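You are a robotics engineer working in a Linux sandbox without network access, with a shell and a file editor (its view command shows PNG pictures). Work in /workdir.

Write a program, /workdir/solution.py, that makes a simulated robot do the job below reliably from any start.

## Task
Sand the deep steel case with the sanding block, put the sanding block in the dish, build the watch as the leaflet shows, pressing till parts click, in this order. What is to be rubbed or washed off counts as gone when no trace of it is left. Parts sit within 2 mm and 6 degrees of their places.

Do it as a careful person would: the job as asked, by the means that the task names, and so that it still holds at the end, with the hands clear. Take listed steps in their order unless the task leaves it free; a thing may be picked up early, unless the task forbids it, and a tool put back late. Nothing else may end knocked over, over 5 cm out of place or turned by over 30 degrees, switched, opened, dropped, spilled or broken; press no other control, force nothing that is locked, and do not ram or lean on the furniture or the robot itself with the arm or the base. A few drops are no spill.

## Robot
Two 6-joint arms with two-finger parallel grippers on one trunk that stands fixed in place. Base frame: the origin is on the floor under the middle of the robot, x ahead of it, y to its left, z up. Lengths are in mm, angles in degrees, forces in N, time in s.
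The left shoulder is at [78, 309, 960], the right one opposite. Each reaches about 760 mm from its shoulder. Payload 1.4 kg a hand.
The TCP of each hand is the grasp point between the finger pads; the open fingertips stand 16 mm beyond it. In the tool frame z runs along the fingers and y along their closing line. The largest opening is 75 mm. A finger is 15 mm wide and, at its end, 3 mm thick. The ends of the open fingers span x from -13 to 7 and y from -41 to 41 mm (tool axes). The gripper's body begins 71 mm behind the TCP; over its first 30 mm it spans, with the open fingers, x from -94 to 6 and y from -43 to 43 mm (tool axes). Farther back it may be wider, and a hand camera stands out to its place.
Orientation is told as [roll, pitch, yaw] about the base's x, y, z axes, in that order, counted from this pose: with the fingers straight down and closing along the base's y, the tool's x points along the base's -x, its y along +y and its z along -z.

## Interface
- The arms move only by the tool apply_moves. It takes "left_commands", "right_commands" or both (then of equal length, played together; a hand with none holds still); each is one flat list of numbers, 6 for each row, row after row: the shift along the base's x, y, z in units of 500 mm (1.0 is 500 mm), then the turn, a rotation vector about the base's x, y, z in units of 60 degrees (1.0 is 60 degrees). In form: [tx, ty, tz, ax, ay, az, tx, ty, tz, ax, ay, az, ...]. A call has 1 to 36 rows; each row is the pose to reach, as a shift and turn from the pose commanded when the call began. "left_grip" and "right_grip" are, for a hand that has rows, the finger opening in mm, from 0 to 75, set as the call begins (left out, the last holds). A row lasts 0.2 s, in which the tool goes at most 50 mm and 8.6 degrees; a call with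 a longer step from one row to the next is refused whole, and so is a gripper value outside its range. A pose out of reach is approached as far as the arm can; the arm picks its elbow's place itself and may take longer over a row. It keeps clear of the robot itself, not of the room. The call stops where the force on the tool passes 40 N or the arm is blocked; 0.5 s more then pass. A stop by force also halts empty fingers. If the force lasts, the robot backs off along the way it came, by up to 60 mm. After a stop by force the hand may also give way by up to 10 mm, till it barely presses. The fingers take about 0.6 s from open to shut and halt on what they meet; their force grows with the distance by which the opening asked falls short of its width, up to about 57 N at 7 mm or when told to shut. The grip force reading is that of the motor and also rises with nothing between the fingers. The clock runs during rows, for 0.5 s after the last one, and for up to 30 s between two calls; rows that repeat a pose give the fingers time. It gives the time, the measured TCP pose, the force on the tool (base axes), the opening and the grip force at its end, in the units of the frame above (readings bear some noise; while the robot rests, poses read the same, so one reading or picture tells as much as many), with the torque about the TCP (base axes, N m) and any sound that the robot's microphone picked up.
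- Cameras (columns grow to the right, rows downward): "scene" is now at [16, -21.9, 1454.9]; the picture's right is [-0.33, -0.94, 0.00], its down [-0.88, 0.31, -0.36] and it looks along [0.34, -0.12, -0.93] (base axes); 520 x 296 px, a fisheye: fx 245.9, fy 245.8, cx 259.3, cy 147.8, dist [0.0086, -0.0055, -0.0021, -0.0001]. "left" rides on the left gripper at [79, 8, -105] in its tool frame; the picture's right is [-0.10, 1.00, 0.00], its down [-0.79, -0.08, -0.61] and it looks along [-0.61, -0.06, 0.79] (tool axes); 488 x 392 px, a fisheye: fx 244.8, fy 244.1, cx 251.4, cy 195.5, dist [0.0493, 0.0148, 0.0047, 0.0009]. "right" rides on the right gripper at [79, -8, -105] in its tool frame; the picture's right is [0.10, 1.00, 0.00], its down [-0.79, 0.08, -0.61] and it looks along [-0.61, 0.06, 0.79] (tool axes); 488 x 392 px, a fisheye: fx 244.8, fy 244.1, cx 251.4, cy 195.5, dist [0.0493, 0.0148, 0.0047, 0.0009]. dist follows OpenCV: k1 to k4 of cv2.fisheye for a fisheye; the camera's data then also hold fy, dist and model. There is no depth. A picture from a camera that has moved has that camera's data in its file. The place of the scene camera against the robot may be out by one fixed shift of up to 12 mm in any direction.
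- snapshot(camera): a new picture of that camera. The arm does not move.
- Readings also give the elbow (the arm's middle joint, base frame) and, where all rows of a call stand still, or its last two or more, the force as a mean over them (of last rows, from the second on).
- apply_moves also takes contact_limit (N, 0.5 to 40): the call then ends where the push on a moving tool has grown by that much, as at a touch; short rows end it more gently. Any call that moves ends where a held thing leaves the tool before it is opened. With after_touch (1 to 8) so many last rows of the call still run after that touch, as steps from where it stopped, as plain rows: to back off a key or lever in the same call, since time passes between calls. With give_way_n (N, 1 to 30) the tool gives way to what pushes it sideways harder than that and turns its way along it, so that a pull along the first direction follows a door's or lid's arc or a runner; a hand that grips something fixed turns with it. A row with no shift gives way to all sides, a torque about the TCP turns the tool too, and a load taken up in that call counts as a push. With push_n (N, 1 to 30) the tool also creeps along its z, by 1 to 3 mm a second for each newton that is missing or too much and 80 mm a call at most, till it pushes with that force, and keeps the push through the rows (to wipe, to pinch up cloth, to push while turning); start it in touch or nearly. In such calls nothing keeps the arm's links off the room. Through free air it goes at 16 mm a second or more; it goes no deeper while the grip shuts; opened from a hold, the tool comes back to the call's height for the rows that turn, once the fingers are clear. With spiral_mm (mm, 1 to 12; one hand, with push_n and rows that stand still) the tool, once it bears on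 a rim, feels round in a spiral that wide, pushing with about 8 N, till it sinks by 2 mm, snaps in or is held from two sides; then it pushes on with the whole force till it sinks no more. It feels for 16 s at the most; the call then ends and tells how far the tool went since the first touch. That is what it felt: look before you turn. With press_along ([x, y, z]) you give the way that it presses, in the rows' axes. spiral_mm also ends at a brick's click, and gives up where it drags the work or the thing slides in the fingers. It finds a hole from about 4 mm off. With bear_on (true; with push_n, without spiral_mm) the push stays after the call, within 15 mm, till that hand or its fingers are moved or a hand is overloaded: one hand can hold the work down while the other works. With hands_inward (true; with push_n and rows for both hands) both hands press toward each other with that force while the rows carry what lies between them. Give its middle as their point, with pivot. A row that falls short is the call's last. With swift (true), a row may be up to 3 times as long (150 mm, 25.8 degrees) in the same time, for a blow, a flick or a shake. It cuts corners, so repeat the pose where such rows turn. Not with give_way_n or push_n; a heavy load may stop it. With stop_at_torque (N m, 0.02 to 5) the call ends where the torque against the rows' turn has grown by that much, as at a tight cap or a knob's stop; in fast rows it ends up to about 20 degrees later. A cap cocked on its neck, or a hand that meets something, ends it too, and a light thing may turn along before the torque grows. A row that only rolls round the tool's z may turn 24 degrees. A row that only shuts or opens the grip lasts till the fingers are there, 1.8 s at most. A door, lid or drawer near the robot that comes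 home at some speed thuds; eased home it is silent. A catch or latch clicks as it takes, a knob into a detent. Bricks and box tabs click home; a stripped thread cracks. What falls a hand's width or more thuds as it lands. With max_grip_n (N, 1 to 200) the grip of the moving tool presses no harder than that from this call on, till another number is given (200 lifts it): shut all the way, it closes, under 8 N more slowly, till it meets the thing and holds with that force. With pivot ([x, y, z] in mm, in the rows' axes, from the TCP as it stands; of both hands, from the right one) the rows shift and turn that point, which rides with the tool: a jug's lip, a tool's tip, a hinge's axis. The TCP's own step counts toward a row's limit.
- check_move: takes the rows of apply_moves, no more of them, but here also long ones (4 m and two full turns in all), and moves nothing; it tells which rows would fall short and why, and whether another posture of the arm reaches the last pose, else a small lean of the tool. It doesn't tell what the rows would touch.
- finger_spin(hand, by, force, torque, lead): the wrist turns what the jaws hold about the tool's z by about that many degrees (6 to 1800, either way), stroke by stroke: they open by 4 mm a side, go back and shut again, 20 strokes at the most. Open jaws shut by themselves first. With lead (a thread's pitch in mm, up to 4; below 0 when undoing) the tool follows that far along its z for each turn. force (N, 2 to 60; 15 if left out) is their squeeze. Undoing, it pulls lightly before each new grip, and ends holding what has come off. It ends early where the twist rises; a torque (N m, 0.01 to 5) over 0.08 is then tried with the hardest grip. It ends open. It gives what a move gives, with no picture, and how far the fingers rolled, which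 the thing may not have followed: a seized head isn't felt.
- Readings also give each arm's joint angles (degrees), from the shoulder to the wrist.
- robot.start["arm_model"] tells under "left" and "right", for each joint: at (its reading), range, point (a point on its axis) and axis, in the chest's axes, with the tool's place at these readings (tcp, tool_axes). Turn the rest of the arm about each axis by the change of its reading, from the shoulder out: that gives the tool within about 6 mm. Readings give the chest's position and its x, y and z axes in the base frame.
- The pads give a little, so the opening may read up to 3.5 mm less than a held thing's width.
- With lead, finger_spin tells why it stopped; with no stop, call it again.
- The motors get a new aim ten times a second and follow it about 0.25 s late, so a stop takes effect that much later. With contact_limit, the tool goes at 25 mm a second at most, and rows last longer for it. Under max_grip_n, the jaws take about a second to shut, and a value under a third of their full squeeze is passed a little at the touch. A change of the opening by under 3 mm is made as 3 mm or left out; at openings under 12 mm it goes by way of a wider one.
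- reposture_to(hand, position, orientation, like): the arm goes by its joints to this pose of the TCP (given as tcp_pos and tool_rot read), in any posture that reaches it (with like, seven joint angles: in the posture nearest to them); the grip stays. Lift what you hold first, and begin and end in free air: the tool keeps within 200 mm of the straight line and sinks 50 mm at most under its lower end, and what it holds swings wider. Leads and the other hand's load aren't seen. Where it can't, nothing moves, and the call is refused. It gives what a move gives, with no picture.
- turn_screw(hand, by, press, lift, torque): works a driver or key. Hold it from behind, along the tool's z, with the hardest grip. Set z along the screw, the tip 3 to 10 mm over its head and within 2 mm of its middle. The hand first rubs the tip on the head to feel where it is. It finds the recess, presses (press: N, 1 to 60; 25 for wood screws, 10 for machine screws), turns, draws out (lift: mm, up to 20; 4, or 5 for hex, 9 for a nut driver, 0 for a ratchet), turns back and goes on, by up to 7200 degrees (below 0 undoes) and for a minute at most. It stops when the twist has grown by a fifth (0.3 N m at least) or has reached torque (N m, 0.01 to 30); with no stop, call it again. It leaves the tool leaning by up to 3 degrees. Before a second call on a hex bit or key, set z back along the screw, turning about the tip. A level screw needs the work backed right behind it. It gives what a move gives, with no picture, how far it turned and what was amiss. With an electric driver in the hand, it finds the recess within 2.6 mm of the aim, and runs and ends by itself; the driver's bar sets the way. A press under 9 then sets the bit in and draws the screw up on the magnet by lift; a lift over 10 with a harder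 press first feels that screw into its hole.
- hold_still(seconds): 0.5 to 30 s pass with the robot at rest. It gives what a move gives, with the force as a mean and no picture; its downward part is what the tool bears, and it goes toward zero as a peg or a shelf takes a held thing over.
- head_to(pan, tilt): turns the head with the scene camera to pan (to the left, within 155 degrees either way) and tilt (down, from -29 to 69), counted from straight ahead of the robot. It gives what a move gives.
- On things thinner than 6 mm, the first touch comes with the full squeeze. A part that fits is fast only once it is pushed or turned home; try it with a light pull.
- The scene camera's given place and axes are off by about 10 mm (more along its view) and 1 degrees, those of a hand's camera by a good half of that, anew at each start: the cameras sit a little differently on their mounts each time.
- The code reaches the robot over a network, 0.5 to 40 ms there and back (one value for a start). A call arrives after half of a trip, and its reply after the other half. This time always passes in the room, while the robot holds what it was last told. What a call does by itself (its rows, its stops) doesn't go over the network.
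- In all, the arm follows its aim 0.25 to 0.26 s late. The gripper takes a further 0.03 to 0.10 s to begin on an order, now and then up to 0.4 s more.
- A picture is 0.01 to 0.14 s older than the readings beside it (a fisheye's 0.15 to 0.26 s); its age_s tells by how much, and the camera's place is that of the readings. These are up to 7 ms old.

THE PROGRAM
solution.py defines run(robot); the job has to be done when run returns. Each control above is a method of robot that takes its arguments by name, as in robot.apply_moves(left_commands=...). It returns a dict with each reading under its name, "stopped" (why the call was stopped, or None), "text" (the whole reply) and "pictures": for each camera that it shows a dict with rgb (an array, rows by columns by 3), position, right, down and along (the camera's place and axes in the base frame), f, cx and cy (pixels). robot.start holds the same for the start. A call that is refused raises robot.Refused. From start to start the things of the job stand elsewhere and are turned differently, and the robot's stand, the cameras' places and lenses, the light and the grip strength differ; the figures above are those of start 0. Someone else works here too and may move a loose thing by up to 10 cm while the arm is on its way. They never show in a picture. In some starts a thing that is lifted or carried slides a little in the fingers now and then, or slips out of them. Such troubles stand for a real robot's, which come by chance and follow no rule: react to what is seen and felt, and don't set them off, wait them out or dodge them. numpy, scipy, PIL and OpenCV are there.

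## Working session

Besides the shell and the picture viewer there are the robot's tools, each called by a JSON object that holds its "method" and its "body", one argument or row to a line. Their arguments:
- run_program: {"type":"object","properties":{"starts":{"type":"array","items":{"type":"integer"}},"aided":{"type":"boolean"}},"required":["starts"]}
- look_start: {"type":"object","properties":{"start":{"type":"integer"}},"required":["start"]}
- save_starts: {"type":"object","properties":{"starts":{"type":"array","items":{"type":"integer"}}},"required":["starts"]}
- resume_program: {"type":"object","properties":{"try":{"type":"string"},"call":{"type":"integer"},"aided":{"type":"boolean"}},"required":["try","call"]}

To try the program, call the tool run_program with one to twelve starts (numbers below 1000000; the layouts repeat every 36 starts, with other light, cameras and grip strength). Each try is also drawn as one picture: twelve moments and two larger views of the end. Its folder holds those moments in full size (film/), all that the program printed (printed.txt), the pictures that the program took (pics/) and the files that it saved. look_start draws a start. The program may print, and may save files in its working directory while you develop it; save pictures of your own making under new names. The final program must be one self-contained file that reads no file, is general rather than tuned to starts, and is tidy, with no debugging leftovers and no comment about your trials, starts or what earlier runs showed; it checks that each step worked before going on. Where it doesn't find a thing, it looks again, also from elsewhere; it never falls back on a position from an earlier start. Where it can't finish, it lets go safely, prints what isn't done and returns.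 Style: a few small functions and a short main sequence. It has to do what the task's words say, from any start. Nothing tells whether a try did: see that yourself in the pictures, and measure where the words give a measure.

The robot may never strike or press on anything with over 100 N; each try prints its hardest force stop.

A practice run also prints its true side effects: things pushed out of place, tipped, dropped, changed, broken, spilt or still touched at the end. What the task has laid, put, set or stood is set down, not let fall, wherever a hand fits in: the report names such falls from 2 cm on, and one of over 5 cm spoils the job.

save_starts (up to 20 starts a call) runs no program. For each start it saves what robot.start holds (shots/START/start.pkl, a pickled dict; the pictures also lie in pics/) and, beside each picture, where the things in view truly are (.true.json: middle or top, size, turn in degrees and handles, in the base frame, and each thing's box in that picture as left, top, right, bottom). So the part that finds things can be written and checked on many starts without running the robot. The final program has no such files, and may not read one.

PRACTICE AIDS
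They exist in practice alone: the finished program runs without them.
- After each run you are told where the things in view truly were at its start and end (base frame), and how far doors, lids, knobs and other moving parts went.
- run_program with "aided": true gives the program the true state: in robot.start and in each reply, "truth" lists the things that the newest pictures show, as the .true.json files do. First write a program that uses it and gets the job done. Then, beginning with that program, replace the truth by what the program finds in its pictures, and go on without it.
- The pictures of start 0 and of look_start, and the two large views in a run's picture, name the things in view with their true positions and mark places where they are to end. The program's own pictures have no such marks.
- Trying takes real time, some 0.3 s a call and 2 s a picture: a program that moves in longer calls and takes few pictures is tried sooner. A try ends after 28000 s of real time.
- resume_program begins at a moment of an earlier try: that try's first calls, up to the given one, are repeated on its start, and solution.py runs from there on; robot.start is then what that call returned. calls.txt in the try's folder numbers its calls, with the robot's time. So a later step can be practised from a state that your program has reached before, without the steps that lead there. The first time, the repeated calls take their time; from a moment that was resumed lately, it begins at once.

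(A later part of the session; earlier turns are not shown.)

```bash
cd /workdir && ./lg 74 342 'look #21' 40 | cut -c1-170 | grep -v 'detect \(parts board\|dish\|strap rest\)'; for s in 357 338 369 365; do echo == $s; grep -E 'WAY|drag|detect buckle|grip 0|missed|stopped' runs/074_start$s/log.txt | sed 's/  */ /g' | cut -c1-170 | awk '/WAY/{f=1} f' | head -32; done
```

```text
 498.1 look #21 right (-127.3 -259.8 124.1 y0.5 t7.9) holder 0.94 shift [0.4 -0.2 0.2]
 498.1 detect buckle strap any ok #21 0.80 q 0.36 next [0.54] (-144.5 -159.5 -0.7 y-112.2 t0.4) T[-161 -198 0..4 y68 t0] E[0.2 -1 -0.5 -0.2d]
 498.1 ! take Trouble('the fingers missed the buckle strap')
 498.1 ! clear_dish Trouble('the fingers missed the buckle strap')
 498.1 PRINT the fingers missed the buckle strap
 498.1 > clear_dish @183
 498.1 WAY [-12 20.8 0]
 498.1 > slide_clear buckle strap @183
 504.8 regain [0 0 0] 6.7
 512.2 look #22 right (-155 -193.5 47.9 y-0.2 t20.0) holder 0.92 shift [0.2 -0.3 0.8]
 518.8 arrive [0 -0.2 -0] F [-0.4, 0.7, 0.6]
 519.9 look #23 right (-154.7 -193.1 13.6 y0.2 t20.0) holder 0.92 shift [-0.1 0 0.1]
 526.2 arrive [-0.6 0 0.2] F [0.6, 0.9, 0.3]
 527.3 look #24 right (-155.1 -193 7.9 y0 t19.9) holder 0.91 shift [0 0 0.1]
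 529.5 drag [-0.9 0.4 -0.1] [0.1, -0.2, 4.4]
 530.4 drag [-1.1 1.1 -0.3] [-2.1, -0.3, 4.7]
 531.1 TEXT ["right hand out of reach, approached as far as the arm can: row 1 (row 1: the arm would meet the robot's body; short by 5 mm and 0 degrees)"] [-0.8, -0.2, 2.
 531.1 drag [-1 1 -0.2] [-0.8, -0.2, 2.8]
 531.9 drag [-1 1 -0.2] [-0.6, 0.0, 4.0]
 533.6 > search buckle strap @205
 539.6 TEXT ["right hand out of reach, approached as far as the arm can: row 17 (row 17: the arm would meet the robot's body; short by 9 mm and 1 degrees)"] [1.0, 1.8, -1
 539.6 ! search Trouble('the right arm was stopped on its way')
 539.6 ! slide_clear Trouble('the right arm was stopped on its way')
 539.6 ! clear_dish Trouble('the right arm was stopped on its way')
 539.6 PRINT the right arm was stopped on its way
 539.6 > clear_dish @208
 539.6 WAY [-12 20.8 0]
 539.6 > slide_clear buckle strap @208
 547.6 look #25 right (-153.9 -195.7 47.6 y-30.2 t19.8) holder 0.93 shift [-0.3 0.1 -0.2]
 554.2 arrive [0 0.9 0.4] F [-1.0, 0.9, 0.3]
 555.3 look #26 right (-153.4 -194.2 14 y-30.1 t20.0) holder 0.94 shift [0.2 0.6 -0.1]
 561.5 arrive [-0.2 -0.6 0.1] F [0.1, 0.4, 2.0]
 562.6 look #27 right (-153.7 -196.3 7.7 y-30.1 t20.1) holder 0.89 shift [0 0 0]
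 564.9 drag [-0.3 0 -0.1] [1.4, 0.7, 2.8]
 565.8 drag [-0.8 1.6 -0] [-1.0, -1.7, 4.4]
 566.7 drag [-2.2 4 -0] [1.7, -1.7, 4.2]
 567.7 drag [-4.3 7.5 -0] [2.3, -1.1, 2.4]
== 357
 108.3 WAY [-15.5 -4.1 0]
 190.1 drag [0 -0.6 -0.1] [-0.2, 0.8, 3.5]
 191.2 drag [-0.7 -0.5 0.1] [-0.6, -1.1, 2.9]
 192.2 drag [-0.9 -0.6 0.1] [2.7, 0.4, 3.6]
 193.1 drag [-3 -0.9 -0.2] [3.4, 0.9, 3.9]
 194.0 drag [-23.6 -10.2 -6.8] [-0.2, 0.0, 0.5]
 194.8 drag [-24.2 -11.4 -7.7] [-4.3, -1.3, 1.0]
 203.0 detect buckle strap any ok #12 0.73 q 0.80 next [0.55] (-37.4 -153.3 7.1 y-89.9 t45.1) T[-39 -195 -2..19 y90 t43] E[0.3 -1.1 -0.8 0.1d]
 203.0 WAY [-16 0 0]
 241.7 detect buckle strap any ok #13 0.80 q 0.61 next [0.33] (-36.4 -153.1 10.4 y-90.5 t42.4) T[-39 -195 -2..19 y90 t43] E[1.0 -0.8 2.5 -0.5d]
 253.4 detect buckle strap ok #14 0.76 q 0.50 next [] (-35.9 -153.3 10.9 y-90.1 t43.7) T[-39 -195 -2..19 y90 t43] E[1.5 -1.0 3.2 -0.1d]
 253.4 detect buckle strap any ok #14 0.76 q 0.87 next [0.51] (-36.4 -153.0 11.7 y-90.4 t44.5) T[-39 -195 -2..19 y90 t43] E[1.3 -0.8 3.6 -0.4d]
 263.8 detect buckle strap ok #15 0.71 q 0.79 next [] (-35.0 -152.3 11.7 y-89.6 t47.6) T[-39 -195 -2..19 y90 t43] E[2.9 -0.0 3.8 0.4d]
 282.3 detect buckle strap ok #16 0.68 q 0.79 next [] (-35.0 -154.2 11.5 y-90.4 t48.5) T[-38 -196 -2..19 y90 t45] E[1.6 -1.0 3.4 -0.4d]
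 300.4 detect buckle strap ok #17 0.71 q 0.80 next [] (-34.9 -153.7 11.8 y-90.3 t49.3) T[-38 -196 -2..19 y90 t45] E[1.6 -0.4 3.7 -0.3d]
 313.4 detect buckle strap ok #18 0.74 q 0.81 next [] (-34.4 -153.9 11.2 y-90.2 t46.6) T[-38 -196 -2..19 y90 t45] E[2.0 -0.6 3.3 -0.2d]
 318.2 grip 0 -> 0.0 drift [-0.6 -1 -4.3]
 332.1 detect buckle strap any ok #19 0.60 q 0.48 next [0.44] (-43.4 -150.1 8.1 y-89.8 t3.6) T[-39 -194 0..4 y87 t0] E[-4.4 1.2 5.5 3.2d]
 332.1 ! take Trouble('the fingers missed the buckle strap')
 332.1 ! clear_dish Trouble('the fingers missed the buckle strap')
 332.1 PRINT the fingers missed the buckle strap
 332.1 WAY [-13.9 8 0]
 382.0 drag [-3.8 -2.7 -5.3] [0.8, 0.2, 0.4]
 383.1 drag [-9.3 -2.3 -6.7] [-0.6, -0.8, 0.9]
 384.0 drag [-11.8 -1.1 -6.7] [1.4, 0.1, 0.8]
 384.9 drag [-19.5 1.1 -8.1] [0.4, 0.6, 0.0]
 385.7 drag [-18.9 0.1 -8.2] [-3.8, -2.0, 0.2]
 394.8 detect buckle strap any ok #23 0.87 q 0.39 next [0.64] (-38.4 -151.7 -0.6 y-93.1 t0.3) T[-41 -193 0..4 y87 t0] E[0.1 -1.4 -0.4 -0.1d]
 394.8 WAY [-15.5 -4.1 0]
 419.7 detect buckle strap any ok #24 0.76 q 0.92 next [0.5] (-38.6 -151.1 -0.7 y-93.0 t0.4) T[-41 -193 0..4 y87 t0] E[-0.1 -0.7 -0.4 -0.0d]
 439.8 detect buckle strap ok #25 0.75 q 0.91 next [] (-37.9 -151.8 -0.8 y-93.2 t0.4) T[-41 -193 0..4 y87 t0] E[0.6 -1.4 -0.5 -0.2d]
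 446.8 detect buckle strap ok #26 0.74 q 0.90 next [] (-37.7 -151.8 -0.7 y-93.1 t0.4) T[-41 -193 0..4 y87 t0] E[0.8 -1.5 -0.4 -0.1d]
== 338
 102.9 WAY [-27.7 -16 0]
 156.4 drag [-1.4 -1.4 -3.9] [0.5, -0.5, 1.5]
 157.6 drag [-4.2 -2.4 -4.2] [0.9, 0.0, 1.4]
 158.5 drag [-4.1 -3.3 -4.2] [3.6, 1.7, 2.4]
 159.5 drag [-10.3 -6.2 -4.9] [2.4, 1.8, 1.7]
 160.4 drag [-18.6 -9.7 -6.1] [2.1, 0.9, 1.3]
 161.3 drag [-31.8 -15.7 -11.6] [-0.6, -0.3, -0.3]
 162.1 drag [-32.2 -15.2 -11.7] [-0.6, 0.2, -0.6]
 170.4 detect buckle strap any ok #11 0.79 q 0.49 next [0.5] (-9.6 -154.0 8.3 y132.5 t20.3) T[-38 -122 -2..16 y-50 t10] E[-0.1 0.0 -0.8 2.5d]
 170.4 WAY [-46.4 12.4 0]
 206.5 detect buckle strap ok #12 0.61 q 0.55 next [] (-11.4 -154.7 9.6 y130.9 t8.7) T[-38 -122 -2..16 y-50 t10] E[-1.3 -0.3 0.5 0.9d]
 206.5 detect buckle strap any ok #12 0.61 q 0.54 next [0.34] (-11.3 -154.7 9.5 y130.9 t8.7) T[-38 -122 -2..16 y-50 t10] E[-1.3 -0.3 0.4 0.9d]
 215.7 detect buckle strap ok #13 0.58 q 0.64 next [] (-10.7 -154.5 9.0 y130.9 t8.8) T[-38 -122 -2..16 y-50 t10] E[-0.7 -0.1 -0.1 0.9d]
 215.7 detect buckle strap any ok #13 0.59 q 0.54 next [0] (-10.8 -154.4 9.2 y131.0 t8.8) T[-38 -122 -2..16 y-50 t10] E[-0.9 0.0 0.1 1.0d]
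 226.6 detect buckle strap ok #14 0.54 q 0.45 next [] (-11.1 -154.9 9.4 y129.7 t6.8) T[-38 -122 -2..16 y-50 t10] E[-0.5 -0.1 -0.6 -0.3d]
 234.4 detect buckle strap ok #15 0.42 q 0.53 next [] (-12.0 -155.3 9.5 y129.9 t9.0) T[-38 -122 -2..16 y-50 t10] E[-1.5 -0.4 0.9 -0.1d]
 242.5 detect buckle strap ok #16 0.48 q 0.44 next [] (-10.0 -154.0 8.8 y130.6 t9.6) T[-38 -122 -2..16 y-50 t10] E[0.3 0.7 -0.8 0.6d]
 250.5 detect buckle strap ok #17 0.42 q 0.44 next [] (-10.5 -154.0 9.1 y131.1 t9.2) T[-38 -122 -2..16 y-50 t10] E[-0.6 0.4 0.0 1.1d]
 254.9 grip 0 -> 20.3 drift [2.8 0.7 0]
== 369
 106.5 WAY [-20.8 12 0]
 161.6 drag [-4.7 -0.7 -4.6] [0.4, -0.1, 0.8]
 162.8 drag [-7.1 0.3 -4.8] [-0.9, -1.0, 1.3]
 163.7 drag [-9.3 2 -4.6] [1.8, -1.0, 1.0]
 164.6 drag [-12.9 4.6 -4.8] [1.1, 1.1, 1.8]
 165.6 drag [-18 6.4 -4.9] [1.9, 0.0, 0.9]
 166.5 drag [-22.6 8.7 -4.5] [2.7, 0.0, 1.1]
 167.2 drag [-23.1 8.9 -4] [5.2, 0.3, -1.6]
 178.6 detect buckle strap any ok #11 0.86 q 0.91 next [0.57] (-63.2 -200.6 0.2 y-82.7 t0.3) T[-58 -242 0..4 y97 t0] E[0.0 -1.0 0.1 0.3d]
 178.6 WAY [-5.7 5.7 0]
 209.6 detect buckle strap any ok #12 0.59 q 0.81 next [0.13] (-61.9 -198.6 -0.8 y-82.8 t0.2) T[-58 -242 0..4 y97 t0] E[1.2 1.0 -0.7 0.2d]
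 233.9 detect buckle strap ok #13 0.59 q 0.89 next [] (-62.0 -198.5 -0.9 y-82.7 t0.3) T[-58 -242 0..4 y97 t0] E[1.2 1.2 -0.7 0.3d]
 240.8 detect buckle strap ok #14 0.60 q 0.91 next [] (-61.8 -198.4 -0.7 y-82.8 t0.2) T[-58 -242 0..4 y97 t0] E[1.4 1.3 -0.5 0.2d]
 244.5 grip 0 -> 20.1 drift [-1.1 -1.5 -0.5]
== 365
 110.5 WAY [24 41.6 0]
 167.1 drag [-0.4 0.1 -0.3] [0.5, -0.1, 3.6]
 168.2 drag [0.6 0.1 -0.1] [0.0, -0.5, 2.4]
 169.2 drag [0.4 0.7 -0.2] [-0.4, -3.0, 5.6]
 170.1 drag [4.8 6 -0.2] [-1.7, -2.0, 5.7]
 171.0 drag [4.7 7.7 -0.2] [-0.7, -3.2, 4.7]
 172.0 drag [6.8 9.9 -0.5] [-1.4, -2.0, 5.5]
 172.9 drag [8.4 13.4 -0.5] [-1.5, -3.9, 5.8]
 173.8 drag [11.2 18.1 -0.4] [-1.2, -2.1, 4.8]
 174.8 drag [14.3 23.9 -0.2] [-1.5, -1.8, 4.3]
 175.7 drag [17.2 28.1 -0.2] [-0.8, -3.0, 4.5]
 176.6 drag [20 34.2 -0.1] [-1.4, -0.9, 1.4]
 177.6 drag [23.9 39.7 0.1] [-0.5, -1.4, 4.4]
 178.3 drag [24 39.5 0.6] [1.2, 1.0, -0.1]
 191.1 detect buckle strap any ok #11 0.67 q 0.80 next [0.41] (-195.6 -7.9 -0.2 y-0.9 t0.8) T[-155 -7 0..4 y179 t0] E[1.9 -1.6 -0.8 0.1d]
 191.1 WAY [0 0 0]
 201.6 detect buckle strap any ok #12 0.85 q 0.91 next [0.46] (-197.3 -7.7 1.1 y-0.9 t0.1) T[-155 -7 0..4 y179 t0] E[0.2 -1.4 1.1 0.1d]
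 210.9 detect buckle strap ok #13 0.74 q 0.81 next [] (-196.3 -8.0 1.3 y-0.9 t0.1) T[-155 -7 0..4 y179 t0] E[1.2 -1.7 1.3 0.1d]
 217.8 detect buckle strap ok #14 0.72 q 0.79 next [] (-196.4 -7.9 1.4 y-1.0 t0.0) T[-155 -7 0..4 y179 t0] E[1.1 -1.7 1.4 0.0d]
 221.5 grip 0 -> 23.9 drift [-0.1 1.1 -0.9]
```

```bash
cd /workdir && cat src/40_arm.py
```

```text
# ------------------------------------------------------------------ the arms

JOINTS = [0, 1, 3, 4, 5, 6]  # the third reading is no joint on these arms
STIFFNESS = np.array([80, 80, 80, 10, 10, 10.0])  # N m a radian
SAG = np.array([0, -.18, .12, -.39, 0, 0])  # degrees that a joint gives for each mm that a degree lifts the tool
DRIFT = np.diag([.1, .1, .1, .2, .2, .2, .3, .3, .3]) ** 2  # how much an arm's errors may change from look to look
TIP = (0, 0, 17)  # between the fingertips
TIP_CORNERS = (6.5, 0, 17), (-5.5, 0, 17)
CRUISE = TABLE + 46  # nothing but the leaflets stands this high


def fingertips(yaw, lean):
    """The tool's pose with its fingertips' lowest corner at the origin; lean points them away from the camera."""
    corner, inset = np.interp(lean, [-8, 8], [-5.5, 6.5]), np.interp(lean, [-25, -8, 8, 30], [-1, -3, 3, 1.5])
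    tool = frame(turn([0, -lean, 0]) @ FINGERS_DOWN) @ at(-corner, 0, -17)
    return at(yaw=yaw) @ at(-inset) @ tool


def finger_outline(width):
    """The fingers' outline as the hand camera sees it, in the tool's frame."""
    rows, sight = [], np.array([-.5, 0, .86])
    lines = (((6.5, 2.62, 16), (6.5, 7.39, -10.86), (0, 1, 0), 12), ((6.5, .3, 16), (6.5, 2.3, 16), (0, 0, 1), 4),
             ((6.5, 7.39, -10.86), (6.65, 15.12, -30), (0, 1, 0), 20), ((6.5, 0, 16), (-5.57, 0, 16), (0, -1, 0), 5),
             ((-5.57, 0, 16), (-30, .68, -12), (0, -1, 0), 20))
    for side in ([1, 1, 1], [1, -1, 1]):
        for start, end, out, count in lines:
            start, end = (np.add(point, [0, width / 2, 0]) * side for point in (start, end))
            rows += [[*(start + share * (end - start)), *(end - start) / norm(end - start), *sight, *-sight,
                      *np.multiply(out, side), *DARK] for share in (np.arange(count) + .5) / count]
    return Thing("fingers", [], [np.array(rows)])


def hand_hulls(width):
    """Corners of the convex pieces of the hand: two for each finger, the body and the camera."""
    tip = [(x, y, 16) for x in (6.5, -5.6) for y in (0, 2.6)]
    middle = [(x, y, -11) for x in (6.5, -30) for y in (0, 7.4)]
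    root = [(7, 0, -56), (7, 27, -56), (-60, 0, -40), (-60, 20, -50)]
    fingers = [np.add(piece, [0, width / 2, 0]) * [1, side, 1]
               for side in (1, -1) for piece in (tip + middle, middle + root)]
    half = max(45, width / 2 + 28)
    body = [(x, y, z) for x in (-94, -45, 8) for y in (-half, 0, half) for z in (-60, -100)]
    camera = [(x, y, z) for x in (65, 95) for y in (-28, 28) for z in (-94, -122)]
    return [*fingers, np.array(body, float), np.array(camera, float)]


class Chain:
    """An arm's kinematics; each method takes any number of poses at once."""

    def __init__(self, model, chest):
        self.home, self.limits = np.array(model["at"])[JOINTS], np.array(model["range"])[JOINTS]
        self.axes = np.array(model["axis"])[JOINTS]
        self.axes /= norm(self.axes, axis=1)[:, None]
        self.points = np.array(model["point"])[JOINTS] + chest
        left, _, right = np.linalg.svd(np.array(model["tool_axes"]).T)
        self.tool = frame(left @ right, np.add(model["tcp"], chest))

    def forward(self, angles):
        """The tool's pose and how it changes with each joint (mm and degrees a degree)."""
        pose = np.broadcast_to(np.eye(4), (*angles.shape[:-1], 4, 4))
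        axes, points = [], []
        for k, (axis, point) in enumerate(zip(self.axes, self.points)):
            axes.append(pose[..., :3, :3] @ axis)
            points.append(pose[..., :3, :3] @ point + pose[..., :3, 3])
            cross = np.zeros((4, 4))
            cross[:3, :3], cross[:3, 3] = np.cross(np.eye(3), axis), np.cross(point, axis)
            angle = np.radians(angles[..., k] - self.home[k])[..., None, None]
            pose = pose @ (np.eye(4) + np.sin(angle) * cross + (1 - np.cos(angle)) * cross @ cross)
        pose = pose @ self.tool
        rates = [np.concatenate([np.radians(np.cross(axis, pose[..., :3, 3] - point)), axis], -1)
                 for axis, point in zip(axes, points)]
        return pose, np.stack(rates, -1)

    def bearing(self, pose):
        return np.degrees(np.arctan2(pose[..., 1, 3] - self.points[0, 1], pose[..., 0, 3] - self.points[0, 0]))

    def solve(self, pose):
        """Joint angles for a pose; far beyond the limits where it is out of reach."""
        swing = self.bearing(pose) - self.bearing(self.tool)
        angles = np.broadcast_to([0, 50, 60, 60, 90, 0.0], (*pose.shape[:-2], 6)).copy()
        angles[..., 0] = wrap(self.home[0] + swing * self.axes[0, 2])
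        angles[..., 5] = wrap(self.home[5] + (yaw_of(pose) - yaw_of(self.tool) - swing) * self.axes[5, 2])
        for _ in range(14):
            now, rates = self.forward(angles)
            miss = np.concatenate([pose[..., :3, 3] - now[..., :3, 3], turn_of(pose @ inv(now))], -1)
            step = np.linalg.solve(rates + 1e-9 * np.eye(6), miss[..., None])[..., 0]
            angles += step * 20 / np.maximum(abs(step).max(-1, keepdims=True), 20)
        return np.where(abs(miss).max(-1, keepdims=True) < .05, angles, 999)

    def room(self, angles):
        """Degrees to the nearest limit, or mm to where the arm is stretched out if that is less."""
        to_limit = np.minimum(angles - self.limits[:, 0], self.limits[:, 1] - angles).min(-1)
        bend = angles[..., 2] - 12
        return np.minimum(to_limit, bend * abs(bend) / 50)


class Arm:
    """One arm. Its joints are read with offsets and its place with a shift; looks at known things tell both."""

    def __init__(self, robot, side):
        self.robot, self.side = robot, side
        self.chain = Chain(robot.start["arm_model"][side], np.array(robot.start["chest position"]))
        self.errors = np.array([0, -2.1, 1.2, .8, 0, 0, 6, 0, -3])
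        self.doubt = np.diag([1.5, .7, .7, 2.5, 2.5, 3, 20, 20, 10]) ** 2
        self.balance, self.tied, self.clicks = 1.0, False, 0
        self.lags = []  # by how much the tool trailed its aim when it came down here
        self.shunned = []  # tool poses at which something went wrong
        self.load = self.held = None  # the thing in the fingers, and its pose in the tool's frame
        self.note(robot.start)
        self.aim = self.read
        self.mount = self.find_mount(robot.start["pictures"][side])

    def find_mount(self, picture):
        """Where the camera truly sits on the hand, from the outline of the fingers."""
        given = inv(self.read) @ camera_pose(picture)
        view, fingers = View(picture, given), finger_outline(self.width)
        shifts = carry(frame(given[:3, :3]), list(product(range(-12, 13, 6), range(-12, 13, 6), range(-21, 22, 7))))
        rough = best_of(view.fit(fingers, at(*shift), (4, 4, 4, .5, .5, .5), (16, 12, 8, 5, 3, 2)) for shift in shifts)
        return inv(view.fit(fingers, at(*rough.pose[:3, 3]), (4, 4, 4, .5, .5, .5), (3, 2, 2)).pose) @ given

    def note(self, reply):
        self.readings = place, rot, angles = [list(map(float, reply[f"{self.side}_{name}"]))
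                                              for name in ("tcp_pos", "tool_rot", "joint angles")]
        self.read = frame(Rotation.from_euler("xyz", rot, degrees=True).as_matrix() @ FINGERS_DOWN, place)
        self.angles = self.chain.solve(self.read)
        if self.angles[0] == 999:
            self.angles = np.array(angles)[JOINTS]
        self.width = reply[self.side + "_grip_width"]
        self.clicks += sum(line.count("snap") for line in reply["text"].splitlines() if line.startswith("heard"))

    def sag(self, angles):
        return SAG * self.chain.forward(angles)[1][..., 2, :]

    def truly(self, angles, errors):
        """Where the tool truly is at these readings of the joints."""
        pose = self.chain.forward(angles + errors[..., :6] + self.sag(angles))[0]
        pose[..., :3, 3] += errors[..., 6:]
        return pose

    def joints(self, pose):
        """What the joints read when the tool truly is at this pose."""
        angles = self.chain.solve(at(*-self.errors[6:]) @ pose) - self.errors[:6]
        return angles - self.sag(angles - self.sag(angles))

    @property
    def pose(self):
        return self.truly(self.angles, self.errors)

    def look(self):
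        self.note(self.robot.hold_still(seconds=.6))  # a picture is older than the readings
        picture = self.robot.snapshot(camera=self.side)["pictures"][self.side]
        view = View(picture, self.pose @ self.mount, self.balance, self.angles)
        for hull in hand_hulls(self.width)[:-1]:
            view.hide(carry(self.pose, hull))
        return view

    def anchor(self, view, seen, known):
        """Learns from the fit of a fixed thing that is seen elsewhere than it is known to be."""
        trials = self.errors + 1e-2 * np.vstack([np.zeros(9), np.eye(9)])
        gaps = inv(known) @ self.truly(view.angles, trials) @ self.mount @ inv(view.pose) @ seen.pose
        misses = np.c_[gaps[:, :3, 3], turn_of(gaps)]
        rates, noise = (misses[1:] - misses[0]).T * 1e2, inv(seen.certainty)
        noise *= 4 + 150 * np.trace(noise[3:, 3:])
        self.doubt += DRIFT
        gain = self.doubt @ rates.T @ inv(rates @ self.doubt @ rates.T + noise)
        self.errors = self.errors - gain @ misses[0]
        self.doubt -= gain @ rates @ self.doubt
        view.pose = self.truly(view.angles, self.errors) @ self.mount

    def play(self, aims, step=45, opening=None, **options):
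        """Commands these poses (as the motors read them) at up to step mm a row; tells whether all were run."""
        if opening is not None:
            options[self.side + "_grip"] = float(np.clip(opening, 0, 75))
        path, swing = [], 24 if options.get("swift") else 8
        for start, end in zip([self.aim, *aims], aims):
            count = int(max(norm(end[:3, 3] - start[:3, 3]) / step, norm(turn_of(end @ inv(start))) / swing)) + 1
            path += [between(start, end, (k + 1) / count) for k in range(count)]
        for first in range(0, len(path), 36):
            rows = path[first:first + 36]
            options[self.side + "_commands"] = [
                float(number) for aim in rows
                for number in (*(aim[:3, 3] - self.aim[:3, 3]) / 500, *turn_of(aim @ inv(self.aim)) / 60)]
            try:
                reply = self.robot.apply_moves(**options)
            except self.robot.Refused as refusal:
                raise Trouble(f"a move was refused: {refusal}") from None
            self.note(reply)
            stopped = reply["stopped"] or "out of reach" in reply["text"]
            self.aim = self.read if stopped else rows[-1]
            if self.load and self.width < self.load.width - 6:
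                lost, self.load = self.load, None
                lost.pose = levelled(self.pose @ self.held, TABLE)
                raise Trouble(f"the {lost.name} slipped out")
            if stopped:
                return False
        return True

    def insist(self, went_well, pose, what_else):
        if not went_well:
            self.shunned.append(pose)
            raise Trouble(f"the {self.side} arm {what_else}")

    def rise(self, by, step=12, aside=0.0):
        return self.play([at(*by * UP + aside) @ self.aim] * 2, step)

    def grip(self, opening, sink=0.0, **options):
        """Moving fingers shake the arm loose, so it is told to stay where it is, or to sink by so much."""
        aim = at(z=-sink) @ self.read
        if sink:
            self.play([aim] * 2, 3)
        self.play([aim] * 4, opening=opening, **options)

    def regain(self):
        """Makes the pose that is read the commanded one, which gets out of step at stops and near the limits."""
        place, rot, angles = self.readings
        if self.chain.room(self.angles) > 3:
            with suppress(self.robot.Refused):
                self.robot.reposture_to(hand=self.side, position=place, orientation=rot, like=angles)
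                self.aim = self.read

    def lowest(self, poses):
        """The height of the lowest point of the fingertips and the load, at these tool poses."""
        points = [TIP, *(carry(self.held, self.load.corners) if self.load else ())]
        return (poses[..., 2, :3] @ np.transpose(points)).min(-1) + poses[..., 2, 3]

    def travel(self, pose, opening=None):
        """Rises over the things on the table and swings by the joints to a pose, or to over it."""
        for _ in range(3):
            if self.lowest(self.pose) < CRUISE - 5:
                self.rise(CRUISE - self.lowest(self.pose))
        self.regain()
        goal = self.joints(at(z=max(CRUISE - self.lowest(pose), 0)) @ pose)
        self.insist(self.chain.room(goal) > -8, pose, "can't reach")
        self.doubt += DRIFT * norm(goal - self.angles) / 20
        rows = int(1.6 * norm((goal - self.angles) / [3, 3, 3, 5, 5, 5])) + 2
        shares = np.sin(np.arange(rows + 1) / rows * np.pi / 2) ** 2
        path = self.chain.forward(self.angles + shares[:, None] * (goal - self.angles))[0]
        path[:, 2, 3] += np.interp(shares, [0, 1], self.lowest(path[[0, -1]])) - self.lowest(path)
        self.insist(self.play([*path[1:], path[-1]], opening=opening), pose, "was stopped on its way")
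        self.lags = []
        self.regain()

    def park(self):
        pose = at(260, 420 * np.sign(self.chain.points[0, 1]), TABLE + 180) @ fingertips(0, 0)
        if apart(self.pose, pose) > 40:
            self.travel(pose)

    def arrive(self, pose, aside=0.0):
        """Comes down on a pose with all joints moving, and makes up for the lag that they show on the way.

        It backs off by aside as it rises, and comes down from there.
        """
        angles = self.joints(pose)
        self.insist(self.chain.room(angles) > -8, pose, "can't reach")
        starts = self.joints(np.array([frame(turn([*tilt, 0]) @ pose[:3, :3], pose[:3, 3] + 21 * UP + aside)
                                       for tilt in disc(4.4, sides=12)]))
        best = np.argmax(np.minimum(abs(starts - angles).min(1), self.chain.room(starts) + 3))
        self.insist(self.chain.room(starts[best]) > -8, pose, "can't reach")
        start, end = self.chain.forward(np.array([starts[best], angles]))[0]
        self.insist(self.play([at(*8 * UP + aside) @ self.aim, start, start], 8), pose, "was stopped")
        for share in (.35, .65):
            self.play([between(start, end, share)] * 2, 4)
            self.lags.append([*(self.aim - self.read)[:3, 3], *turn_of(self.aim @ inv(self.read))])
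        lag = np.mean(self.lags[-6:], 0)
        self.play([frame(turn(lag[3:]) @ end[:3, :3], end[:3, 3] + lag[:3])] * 2, 3)

    def straining(self, angles, force, point, most=np.inf):
        """The aim at which the soft joints, held at these angles, put just this force on a point of the tool.

        The force is scaled down where that aim would lie over most mm away.
        """
        pose, rates = self.chain.forward(angles + self.errors[:6] + self.sag(angles))
        wrench = np.r_[np.degrees(force), np.cross(pose[:3, :3] @ point, force)]
        give = np.degrees(wrench @ rates / 1000 / STIFFNESS)
        return self.chain.forward(angles + give * min(1, most / norm(rates[:3] @ give)))[0]
```

```bash
cd /workdir && cat src/50_bench.py; cat dev/harness.py | head -120
```

```text
# ------------------------------------------------------------------ what lies where

FOUND = .45  # the score from which a thing counts as seen


class Bench:
    """The arms, the things and the bare places of the table."""

    def __init__(self, robot):
        self.arms = [Arm(robot, side) for side in ("left", "right")]
        self.holder, self.case, self.block = make_holder(), make_case(), make_block()
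        self.board, self.rest, self.dish = self.trays = make_trays()
        self.ring, self.dial, self.glass, self.bezel = self.round_parts = make_round_parts()
        self.buckle, self.tail = self.straps = make_straps()
        self.parts = [self.block, self.tail, self.buckle, self.dial, self.ring, self.bezel, self.glass]  # still loose
        self.things = [make_shelf(), self.holder, self.case, *self.loose]
        self.bare = np.zeros(GRID.shape[:2], np.uint8)
        self.glances = cycle(((0, 0), (-70, 70), (50, -70), (-70, -70), (50, 70)))  # each search looks from elsewhere
        self.active = None

    @property
    def loose(self):
        return [*self.trays, *self.parts]

    @property
    def loaded(self):
        return [arm for arm in self.arms if arm.load]

    @property
    def clicks(self):
        return sum(arm.clicks for arm in self.arms)

    def fitted(self, part):
        self.parts.remove(part)
        for arm in self.arms:
            arm.clicks = 0

    def use(self, arm):
        if arm is not self.active:
            self.arms[arm is self.arms[0]].park()
            self.active = arm

    def holding(self, thing):
        return next((arm for arm in self.arms if arm.load is thing), None)

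    def others(self, thing):
        return [other for other in self.things if other is not thing and other.pose is not None]

    def look(self, arm):
        """Takes a picture and sets by it the arm's errors, its load, the things nearby and the bare places."""
        view = arm.look()
        if not arm.tied:
            arm.balance = view.balance = colour_balance(view)
        if arm.load:
            arm.load.pose = arm.pose @ arm.held
        self.tie(arm, view)
        if arm.load:
            self.watch_load(view, arm)
        if self.holder in view.things and arm.load not in self.straps:  # a strap hides the lugs
            self.locate_case(view)
        for thing in self.loose:
            if thing.pose is not None and thing is not arm.load and norm(thing.middle - arm.pose[:3, 3]) < 150:
                self.detect([view], thing, anywhere=False)
        if arm.tied:
            points = level(TABLE)
            bare = (view.sharpness(points) > .1) & (view.sample(view.project(points), view.materials["table"]) > .5)
            self.bare |= cv2.morphologyEx(bare.astype(np.uint8), cv2.MORPH_OPEN, np.ones((4, 4)))
        return view

    def tie(self, arm, view):
        """The holder is fixed, level and square to the table: it shows how the arm's readings are off."""
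        def fit(guess):
            return view.fit(holder, guess, (10, 10, 10, 3, 3, 3), (14, 8, 5, 3, 2, 2), self.others(holder), .65 * share)

        holder = self.holder
        share = .27 if arm.tied and apart(arm.pose, holder.pose) < 130 else .55  # from close by, a part of it will do
        seen = fit(holder.pose) if arm.tied else best_of(fit(guess.pose) for guess in likely_poses(view, holder, TABLE))
        if .5 < seen.quality < .88:  # its long edges may fit though it lies farther along
            shifted = best_of(fit(seen.pose @ at(y=along)) for along in (-12, 12))
            seen = shifted if shifted.quality > seen.quality + .04 else seen
        if seen.quality < .62 or view.shows(view.project(carry(seen.pose, holder.edges[:, :3]))).mean() < share:
            return
        if holder.pose is None:
            holder.pose = at(*seen.pose[:2, 3], TABLE, 15 * round(yaw_of(seen.pose) / 15))
            self.case.pose = holder.pose @ at(z=CASE_FOOT)
        arm.anchor(view, seen, holder.pose)
        arm.tied = True
        view.things.append(holder)

    def locate_case(self, view):
        """The case has some play between the holder's pins; its lugs show how it is turned."""
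        case, others = self.case, self.others(self.case)
        if norm((view.pose - case.pose)[:3, 3]) < 230:
            guess = view.vote(case, self.holder.pose @ at(z=CASE_FOOT), others)
            quality, pose, certainty = view.fit(case, guess, (1, 1, .1, .1, .1, 2), (2, 2, 2), others)
            if quality > .3 and inv(certainty)[5, 5] < .4 ** 2:
                case.pose = at(*between(case.pose, pose, .6)[:2, 3], case.pose[2, 3], yaw_of(pose))
                view.things.append(case)

    def at_seat(self, part):
        return part.pose is not None and not self.holding(part) and apart(part.pose, self.case.pose @ part.seat) < 8

    def seated(self, part, pose):
        gap = (inv(self.case.pose @ part.seat) @ pose)[:3, 3]
        return norm(gap[:2]) < 3 and abs(gap[2]) < 2

    def match(self, view, thing, guess, spread):
        """Fits a loose thing near a guess; the quality also tells how well it is seen and how its colours agree."""
        others = self.others(thing)
        guess = view.vote(thing, guess, others)
        if thing is self.dial:
            guess = turned_to_twelve(view, guess)
        quality, pose, _ = view.fit(thing, guess, spread, (4, 3, 2, 2), others)
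        if thing is self.glass and (apart(pose, self.case.pose) < 35 or tilt_of(pose) > 12):  # other edges pass for it
            return Fit(0.0, pose)
        if thing is self.bezel and apart(pose, self.case.pose) < 8 and golden(view, pose) < .67:
            return Fit(0.0, pose)
        if thing in self.straps and norm(carry(pose, thing.edges[:, :3]) - self.case.pose[:3, 3], axis=1).min() < 17:
            return Fit(0.0, pose)
        core = carry(pose, (thing.edges[:, :3] + thing.centre) / 2)
        if thing in self.parts and any(other.covers(core).mean() > .7 for other in others if other in self.parts):
            return Fit(0.0, pose)
        shown = np.clip(view.sharpness(carry(pose, thing.edges[:, :3])) / .8, 0, 1).mean()
        colours = .5 + likeness(view, thing, pose) / 2 if thing.looks else np.sqrt(quality)
        return Fit(quality * shown ** .3 * colours, pose)

    def fit(self, view, thing, guess, ground):
        """The same where it can rest: in its seat or on the ground, a map of heights."""
        if thing in self.trays:
            if np.mean(ground[cells(carry(guess, thing.edges[:, :3]))] > 0) > .3:
                return Fit(0.0, guess)
            return self.match(view, thing, guess, (6, 6, 4, 1.5, 1.5, 5))
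        if thing.seat is not None and apart(self.case.pose @ thing.seat, guess) < thing.span[0] - 1:
            seat = self.case.pose @ thing.seat
            fit = self.match(view, thing, levelled(guess, seat[2, 3]), (3, 3, .3, .5, .5, 3))
            if fit.quality > FOUND and self.seated(thing, fit.pose):
                return fit
        on, beside = (resting(thing, guess, heights) for heights in (ground, cv2.erode(ground, np.ones((5, 5)))))
        height = .5 if self.board in view.things and on[2, 3] > TABLE + 10 and thing in self.round_parts else 1.5
        rests = [on, beside][:1 + (abs(on - beside).max() > .1)]
        if thing in self.straps and tilt_of(on) > 1:  # it may lean on one long edge
            rests += [on @ frame(turn([roll, 0, 0])) for roll in (-30, -15, 15, 30)]
        flat, leaning = (6, 6, height, 1, 1, 5), (6, 6, 3, 7, 4, 5)
        return best_of(self.match(view, thing, rest, flat if tilt_of(rest) < 1 else leaning)
                       for rest in rests if abs(carry(rest, thing.centre) - carry(guess, thing.centre))[2] < 11)

    def detect(self, views, thing, anywhere=True):
        """Looks for a thing in these views, at its last place or anywhere around; tells whether it shows."""
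        if thing is self.glass and self.at_seat(thing):  # there it can only be felt
            return False
        above = self.loose[self.loose.index(thing):] + [arm.load for arm in self.arms]
        ground = height_map([other for other in self.others(thing) if other not in above])
        guesses = [(view, fit) for view in views for z in thing.levels * anywhere
                   for fit in likely_poses(view, thing, TABLE + z)
                   if thing.pose is None or apart(fit.pose, thing.pose) < 230]
        guesses = [(view, fit.pose) for view, fit in sorted(guesses, key=lambda guess: -guess[1].quality)[:24]]
        guesses = [(view, thing.pose) for view in views if thing.pose is not None] + guesses
        fits = [(view, self.fit(view, thing, guess, ground)) for view, guess in guesses]
        fits += [(view, glass_on_table(view)) for view in views if thing is self.glass]
        best, seen_in = Fit(FOUND, None), None
        for view, (quality, pose, _) in fits:
            if quality and thing.pose is not None and unmoved(pose, thing.pose):
                quality += .1
            if quality > best.quality:
                best, seen_in = Fit(quality, pose), view
        if seen_in:
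            thing.pose = best.pose
            seen_in.things.append(thing)
        return bool(seen_in)

    def watch_load(self, view, arm):
        """Measures how the thing sits in the fingers, where it may have slid."""
        thing = arm.load
        thing.pose = arm.pose @ arm.held
        shape, others = thing.close_up, self.others(thing)
        still = view.fit(shape, thing.pose, (.8, .8, .8, 1, 1, 1.5), (2, 2, 2), others)
        guess = view.vote(shape, thing.pose, others)
        sight, shift = carry(guess, thing.centre) - view.pose[:3, 3], carry(guess, thing.centre) - thing.middle
        unlikely = sight * (1, 1, .4)  # of the places on the line of sight, rather one that it has sunk to
        guess = at(*-sight * (unlikely @ shift) / (unlikely @ sight)) @ guess
        slid = view.fit(shape, guess, (2, 2, 2.5, 5, 5, 2), (5, 3, 2, 2), others)
        faint = thing is self.glass and apart(thing.pose, self.case.pose) < 40  # the case's rim looks much like it
        quality, pose, _ = slid if slid.quality > max(still.quality + (.3 if faint else .08), .5) else still
        if quality > .3:
            thing.pose, arm.held = pose, inv(arm.pose) @ pose

    def heights(self, skip):
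        """Two maps of heights over the table: of the known things, and of what else may stand there."""
        hidden = (self.bare == 0) & (height_map(self.others(None)) == 0)
        depth = CELL * cv2.distanceTransform(hidden.astype(np.uint8), cv2.DIST_L2, 5).clip(0, 200)
        behind = np.inf if self.holder.pose is None else self.holder.pose[0, 3] + 60
        unknown = np.clip(2.3 * (depth - 3), 0, np.where(GRID[..., 0] > behind, 270, 26))
        return height_map(self.others(skip)), unknown

# ================================================================== DEV HARNESS
import resource, pickle, builtins, functools, time, traceback
np.set_printoptions(linewidth=220, suppress=True, formatter={'float': lambda x: f'{x:g}'})
_out = open('log.txt', 'w'); LOG = []; TRUTH = {}; CLOCK = [0]; DEPTH = [0]; BENCH = []; SPY = []; QUIET = [True]; CALLS = [0]
def r1(x): return np.round(x, 1)
def r2(x): return np.round(x, 2)
def say(*a): builtins.print(f'{CLOCK[0]:6.1f}', ' ' * DEPTH[0], *a, file=_out, flush=True)
def print(*a): say('PRINT', *a); builtins.print(*a)
def P(T):
    h = BENCH[0].holder.pose if BENCH else None; p = T[:3, 3] - (0 if T[2, 3] < 300 else (0, 0, TABLE) if h is None else h[:3, 3])
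    return f'({p[0]:.1f} {p[1]:.1f} {p[2]:.1f} y{yaw_of(T):.1f} t{min(tilt_of(T),180-tilt_of(T)):.1f})'
def show(x):
    if isinstance(x, Thing): return x.name
    if isinstance(x, Arm): return x.side
    if isinstance(x, View): return f'#{getattr(x,"index","?")}'
    if isinstance(x, np.ndarray): return P(x) if x.shape == (4, 4) else str(r2(x)) if x.size < 8 else '.'
    if isinstance(x, (list, tuple)): return '[' + ' '.join(map(show, x)) + ']' if len(x) < 5 else '.'
    if isinstance(x, (float, np.floating)): return f'{x:.2f}'
    return str(x) if isinstance(x, (int, str, bool, np.bool_, type(None))) else '.'
def traced(f, name, quiet=False):
    @functools.wraps(f)
    def g(*a, **k):
        if not quiet: say('>', name, *[show(x) for x in a if show(x) != '.'], f'@{CALLS[0]}')
        DEPTH[0] += 1
        try: r = f(*a, **k)
        except Exception as e: DEPTH[0] -= 1; say('!', name, repr(e)); raise
        DEPTH[0] -= 1
        if quiet: say('=', name, *[show(x) for x in a if show(x) != '.'], '->', show(r))
        elif r is not None: say('<', name, show(r))
        return r
    return g
NAMES = {'holder': 'deep steel case', 'case': 'deep steel case', 'parts board': 'watch parts board', 'dial': 'dial movement', 'glass': 'domed watch glass', 'bezel': 'fluted bezel'}
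MID = {'glass': 2.6, 'movement ring': 2.25, 'dial': 3.6, 'bezel': 3.5, 'sanding block': 11, 'dish': 7.2, 'parts board': 9.5, 'strap rest': 8.5}
def true_text(name, pose=None):
    t = SPY[0].seen.get(NAMES.get(name, name))
    if not t or 'centre' not in t: return ''
    if pose is None or not HOLDER or BENCH[0].holder.pose is None: return f"T[{t['centre'][0]:.0f} {t['centre'][1]:.0f} {t['foot_top_z'][0]-740:.0f}..{t['foot_top_z'][1]-740:.0f} yaw {t.get('yaw')} tilt {t.get('tilt')}]"
    mid = carry(pose, {'tail strap': (56.7, 0, 1.8), 'buckle strap': (42.7, 0, 2), 'case': (2.2, 0, 5.9)}.get(name, (0, 0, MID.get(name, 0))))
    rel = np.array(t['centre']) - HOLDER[0]; err = mid - BENCH[0].holder.pose[:3, 3] - rel
    dy = wrap(yaw_of(pose) - t.get('yaw', 0) - {'dial': 90, 'case': 90, 'buckle strap': 180}.get(name, 0))
    if name not in ('dial', 'tail strap', 'buckle strap'): dy = (dy + 90) % 180 - 90
    ytxt = '' if name in ('glass', 'bezel', 'movement ring') else f' {dy:.1f}d'
    return f"T[{rel[0]:.0f} {rel[1]:.0f} {t['foot_top_z'][0]-740:.0f}..{t['foot_top_z'][1]-740:.0f} y{t.get('yaw'):.0f} t{t.get('tilt'):.0f}] E[{err[0]:.1f} {err[1]:.1f} {err[2]:.1f}{ytxt}]"
HOLDER = []
class Spy:
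    def __init__(s, robot): s.robot = robot; s.start = robot.start; s.Refused = robot.Refused; s.truth(robot.start); SPY.append(s)
    def truth(s, d):
        s.seen = {t['name']: t for t in d.get('truth') or [] if 'centre' in t or 'top' in t}; TRUTH.update(s.seen)
        c = s.seen.get('deep steel case')
        if c and not HOLDER: HOLDER.append(np.array([round((c['centre'][0] - 22) / 50) * 50 + 19.8, round(c['centre'][1] / 50) * 50, 740]))
    def snapshot(s, **k):
        d = s.robot.snapshot(**k); s.truth(d); CALLS[0] += 1; return d
    def reposture_to(s, **k):
        CALLS[0] += 1; t = CLOCK[0]
        try: d = s.robot.reposture_to(**k)
        except s.Refused as e: say('   TEXT regain refused', e); raise
        CLOCK[0] = d['clock']; m = np.subtract(d[k['hand'] + '_tcp_pos'], k['position'])
        if norm(m) > 2.5 or d['clock'] - t > 1.5: say('   regain', r1(m), r1(d['clock'] - t))
        return d
    def hold_still(s, **k):
        d = s.robot.hold_still(**k); CLOCK[0] = d['clock']; CALLS[0] += 1
        if 'heard' in d['text']: say('   TEXT', [l for l in d['text'].split('\n') if 'heard' in l])
        return d
    def apply_moves(s, **k):
        if CLOCK[0] > CLOCK_LIMIT: raise RuntimeError('clock limit')
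        d = s.robot.apply_moves(**k); CLOCK[0] = d['clock']; s.last = d; CALLS[0] += 1
        extra = [l for l in d['text'].split('\n') if not l.startswith(('left_', 'right_', 'chest', 'head', 'clock', 'left joints', 'right joints', 'stops so far')) and 'joints allow' not in l]
        side = 'left' if 'left_commands' in k else 'right'
        if extra: say('   TEXT', extra, d[side + '_wrist_force'], 'width', d[side + '_grip_width'])
        return d
_look = Arm.look
def look(s, *a, **k):
    v = _look(s, *a, **k); v.index = len(LOG); st = [f.name for f in traceback.extract_stack()]
    v.entry = dict(pic=v.picture, side=s.side, read=s.read, errors=s.errors, angles=s.angles, mount=s.mount, width=s.width, balance=s.balance, aim=s.aim,
        truth=dict(s.robot.seen), clock=CLOCK[0], tag='/'.join(n for n in st[-14:] if n in TAGS), load=s.load and s.load.name, held=s.held, fits=[], pose=v.pose,
        things={t.name: t.pose for t in BENCH[0].things})
    LOG.append(v.entry); return v
Arm.look = look
_fit = View.fit
def fit(s, thing, guess, *a, **k):
    r = _fit(s, thing, guess, *a, **k); q, pose, _ = r
    if hasattr(s, 'entry'):
        s.entry['fits'].append((thing.name, guess, pose, q, s.pose)); d = inv(guess) @ pose; s.last_fit = (q, d)
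    return r
View.fit = fit
_init = Bench.__init__
def init(s, robot): BENCH.append(s); _init(s, robot)
Bench.__init__ = init
def dtext(d): return f'{r1(d[:3,3])}{r1(turn_of(d))}'
_blook = Bench.look
def blook(s, arm):
    e0 = arm.pose; h0 = arm.held; v = _blook(s, arm); F = v.entry['fits']; h = [f for f in F if f[0] == 'holder']
    v.entry.update(pose=v.pose, balance=v.balance)
    if arm.load: F = [f for f in F if f[0] == arm.load.name]
    txt = f'look #{v.index} {arm.side} {P(arm.pose @ at(z=16))} holder {max([f[3] for f in h], default=0):.2f} shift {r1(arm.pose[:3,3]-e0[:3,3])}'
    if arm.load: txt += f' | load q {F[-1][3]:.2f} d {dtext(inv(h0) @ arm.held)} at {P(arm.load.pose)} {true_text(arm.load.name, arm.load.pose)}'
    say(txt); return v
Bench.look = blook
_bfit = Bench.fit; SCORES = []
def bfit(s, view, thing, guess, *a):
    r = _bfit(s, view, thing, guess, *a); r[1] is None or SCORES.append((r[0], view.last_fit[0] if hasattr(view, 'last_fit') else 0, r[1], view.index)); return r
Bench.fit = bfit
_detect = Bench.detect
def detect(s, views, thing, anywhere=True):
    del SCORES[:]; old = thing.pose; r = _detect(s, views, thing, anywhere); S = sorted(SCORES, key=lambda f: -f[0])
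    if S and not anywhere and not any(n in [f.name for f in traceback.extract_stack()] for n in ('take', 'land', 'lay_on_case')) : pass
    elif S and not anywhere and norm(thing.middle - BENCH[0].active.pose[:3, 3]) > 60: pass
    elif S:
        nxt = [f[0] for f in S if apart(f[2], S[0][2]) > 10][:1]
        say(f'  detect {thing.name} {"any" if anywhere else ""} {"ok" if r else "NO"} #{S[0][3]} {S[0][0]:.2f} q {S[0][1]:.2f} next {r2(nxt)} {P(S[0][2])}', true_text(thing.name, S[0][2]))
    else: say(f'  detect {thing.name} nothing')
    return r
Bench.detect = detect
_wc = watch_case
def watch_case(b, *a):
    v = _wc(b, *a); say('  case', P(b.case.pose), true_text('case', b.case.pose)); return v
_arrive = Arm.arrive
def arrive(s, pose, *a):
    _arrive(s, pose, *a); say('  arrive', r1((s.pose @ at(z=16))[:3, 3] - (pose @ at(z=16))[:3, 3]), 'F', SPY[0].last[s.side + '_wrist_force'])
```

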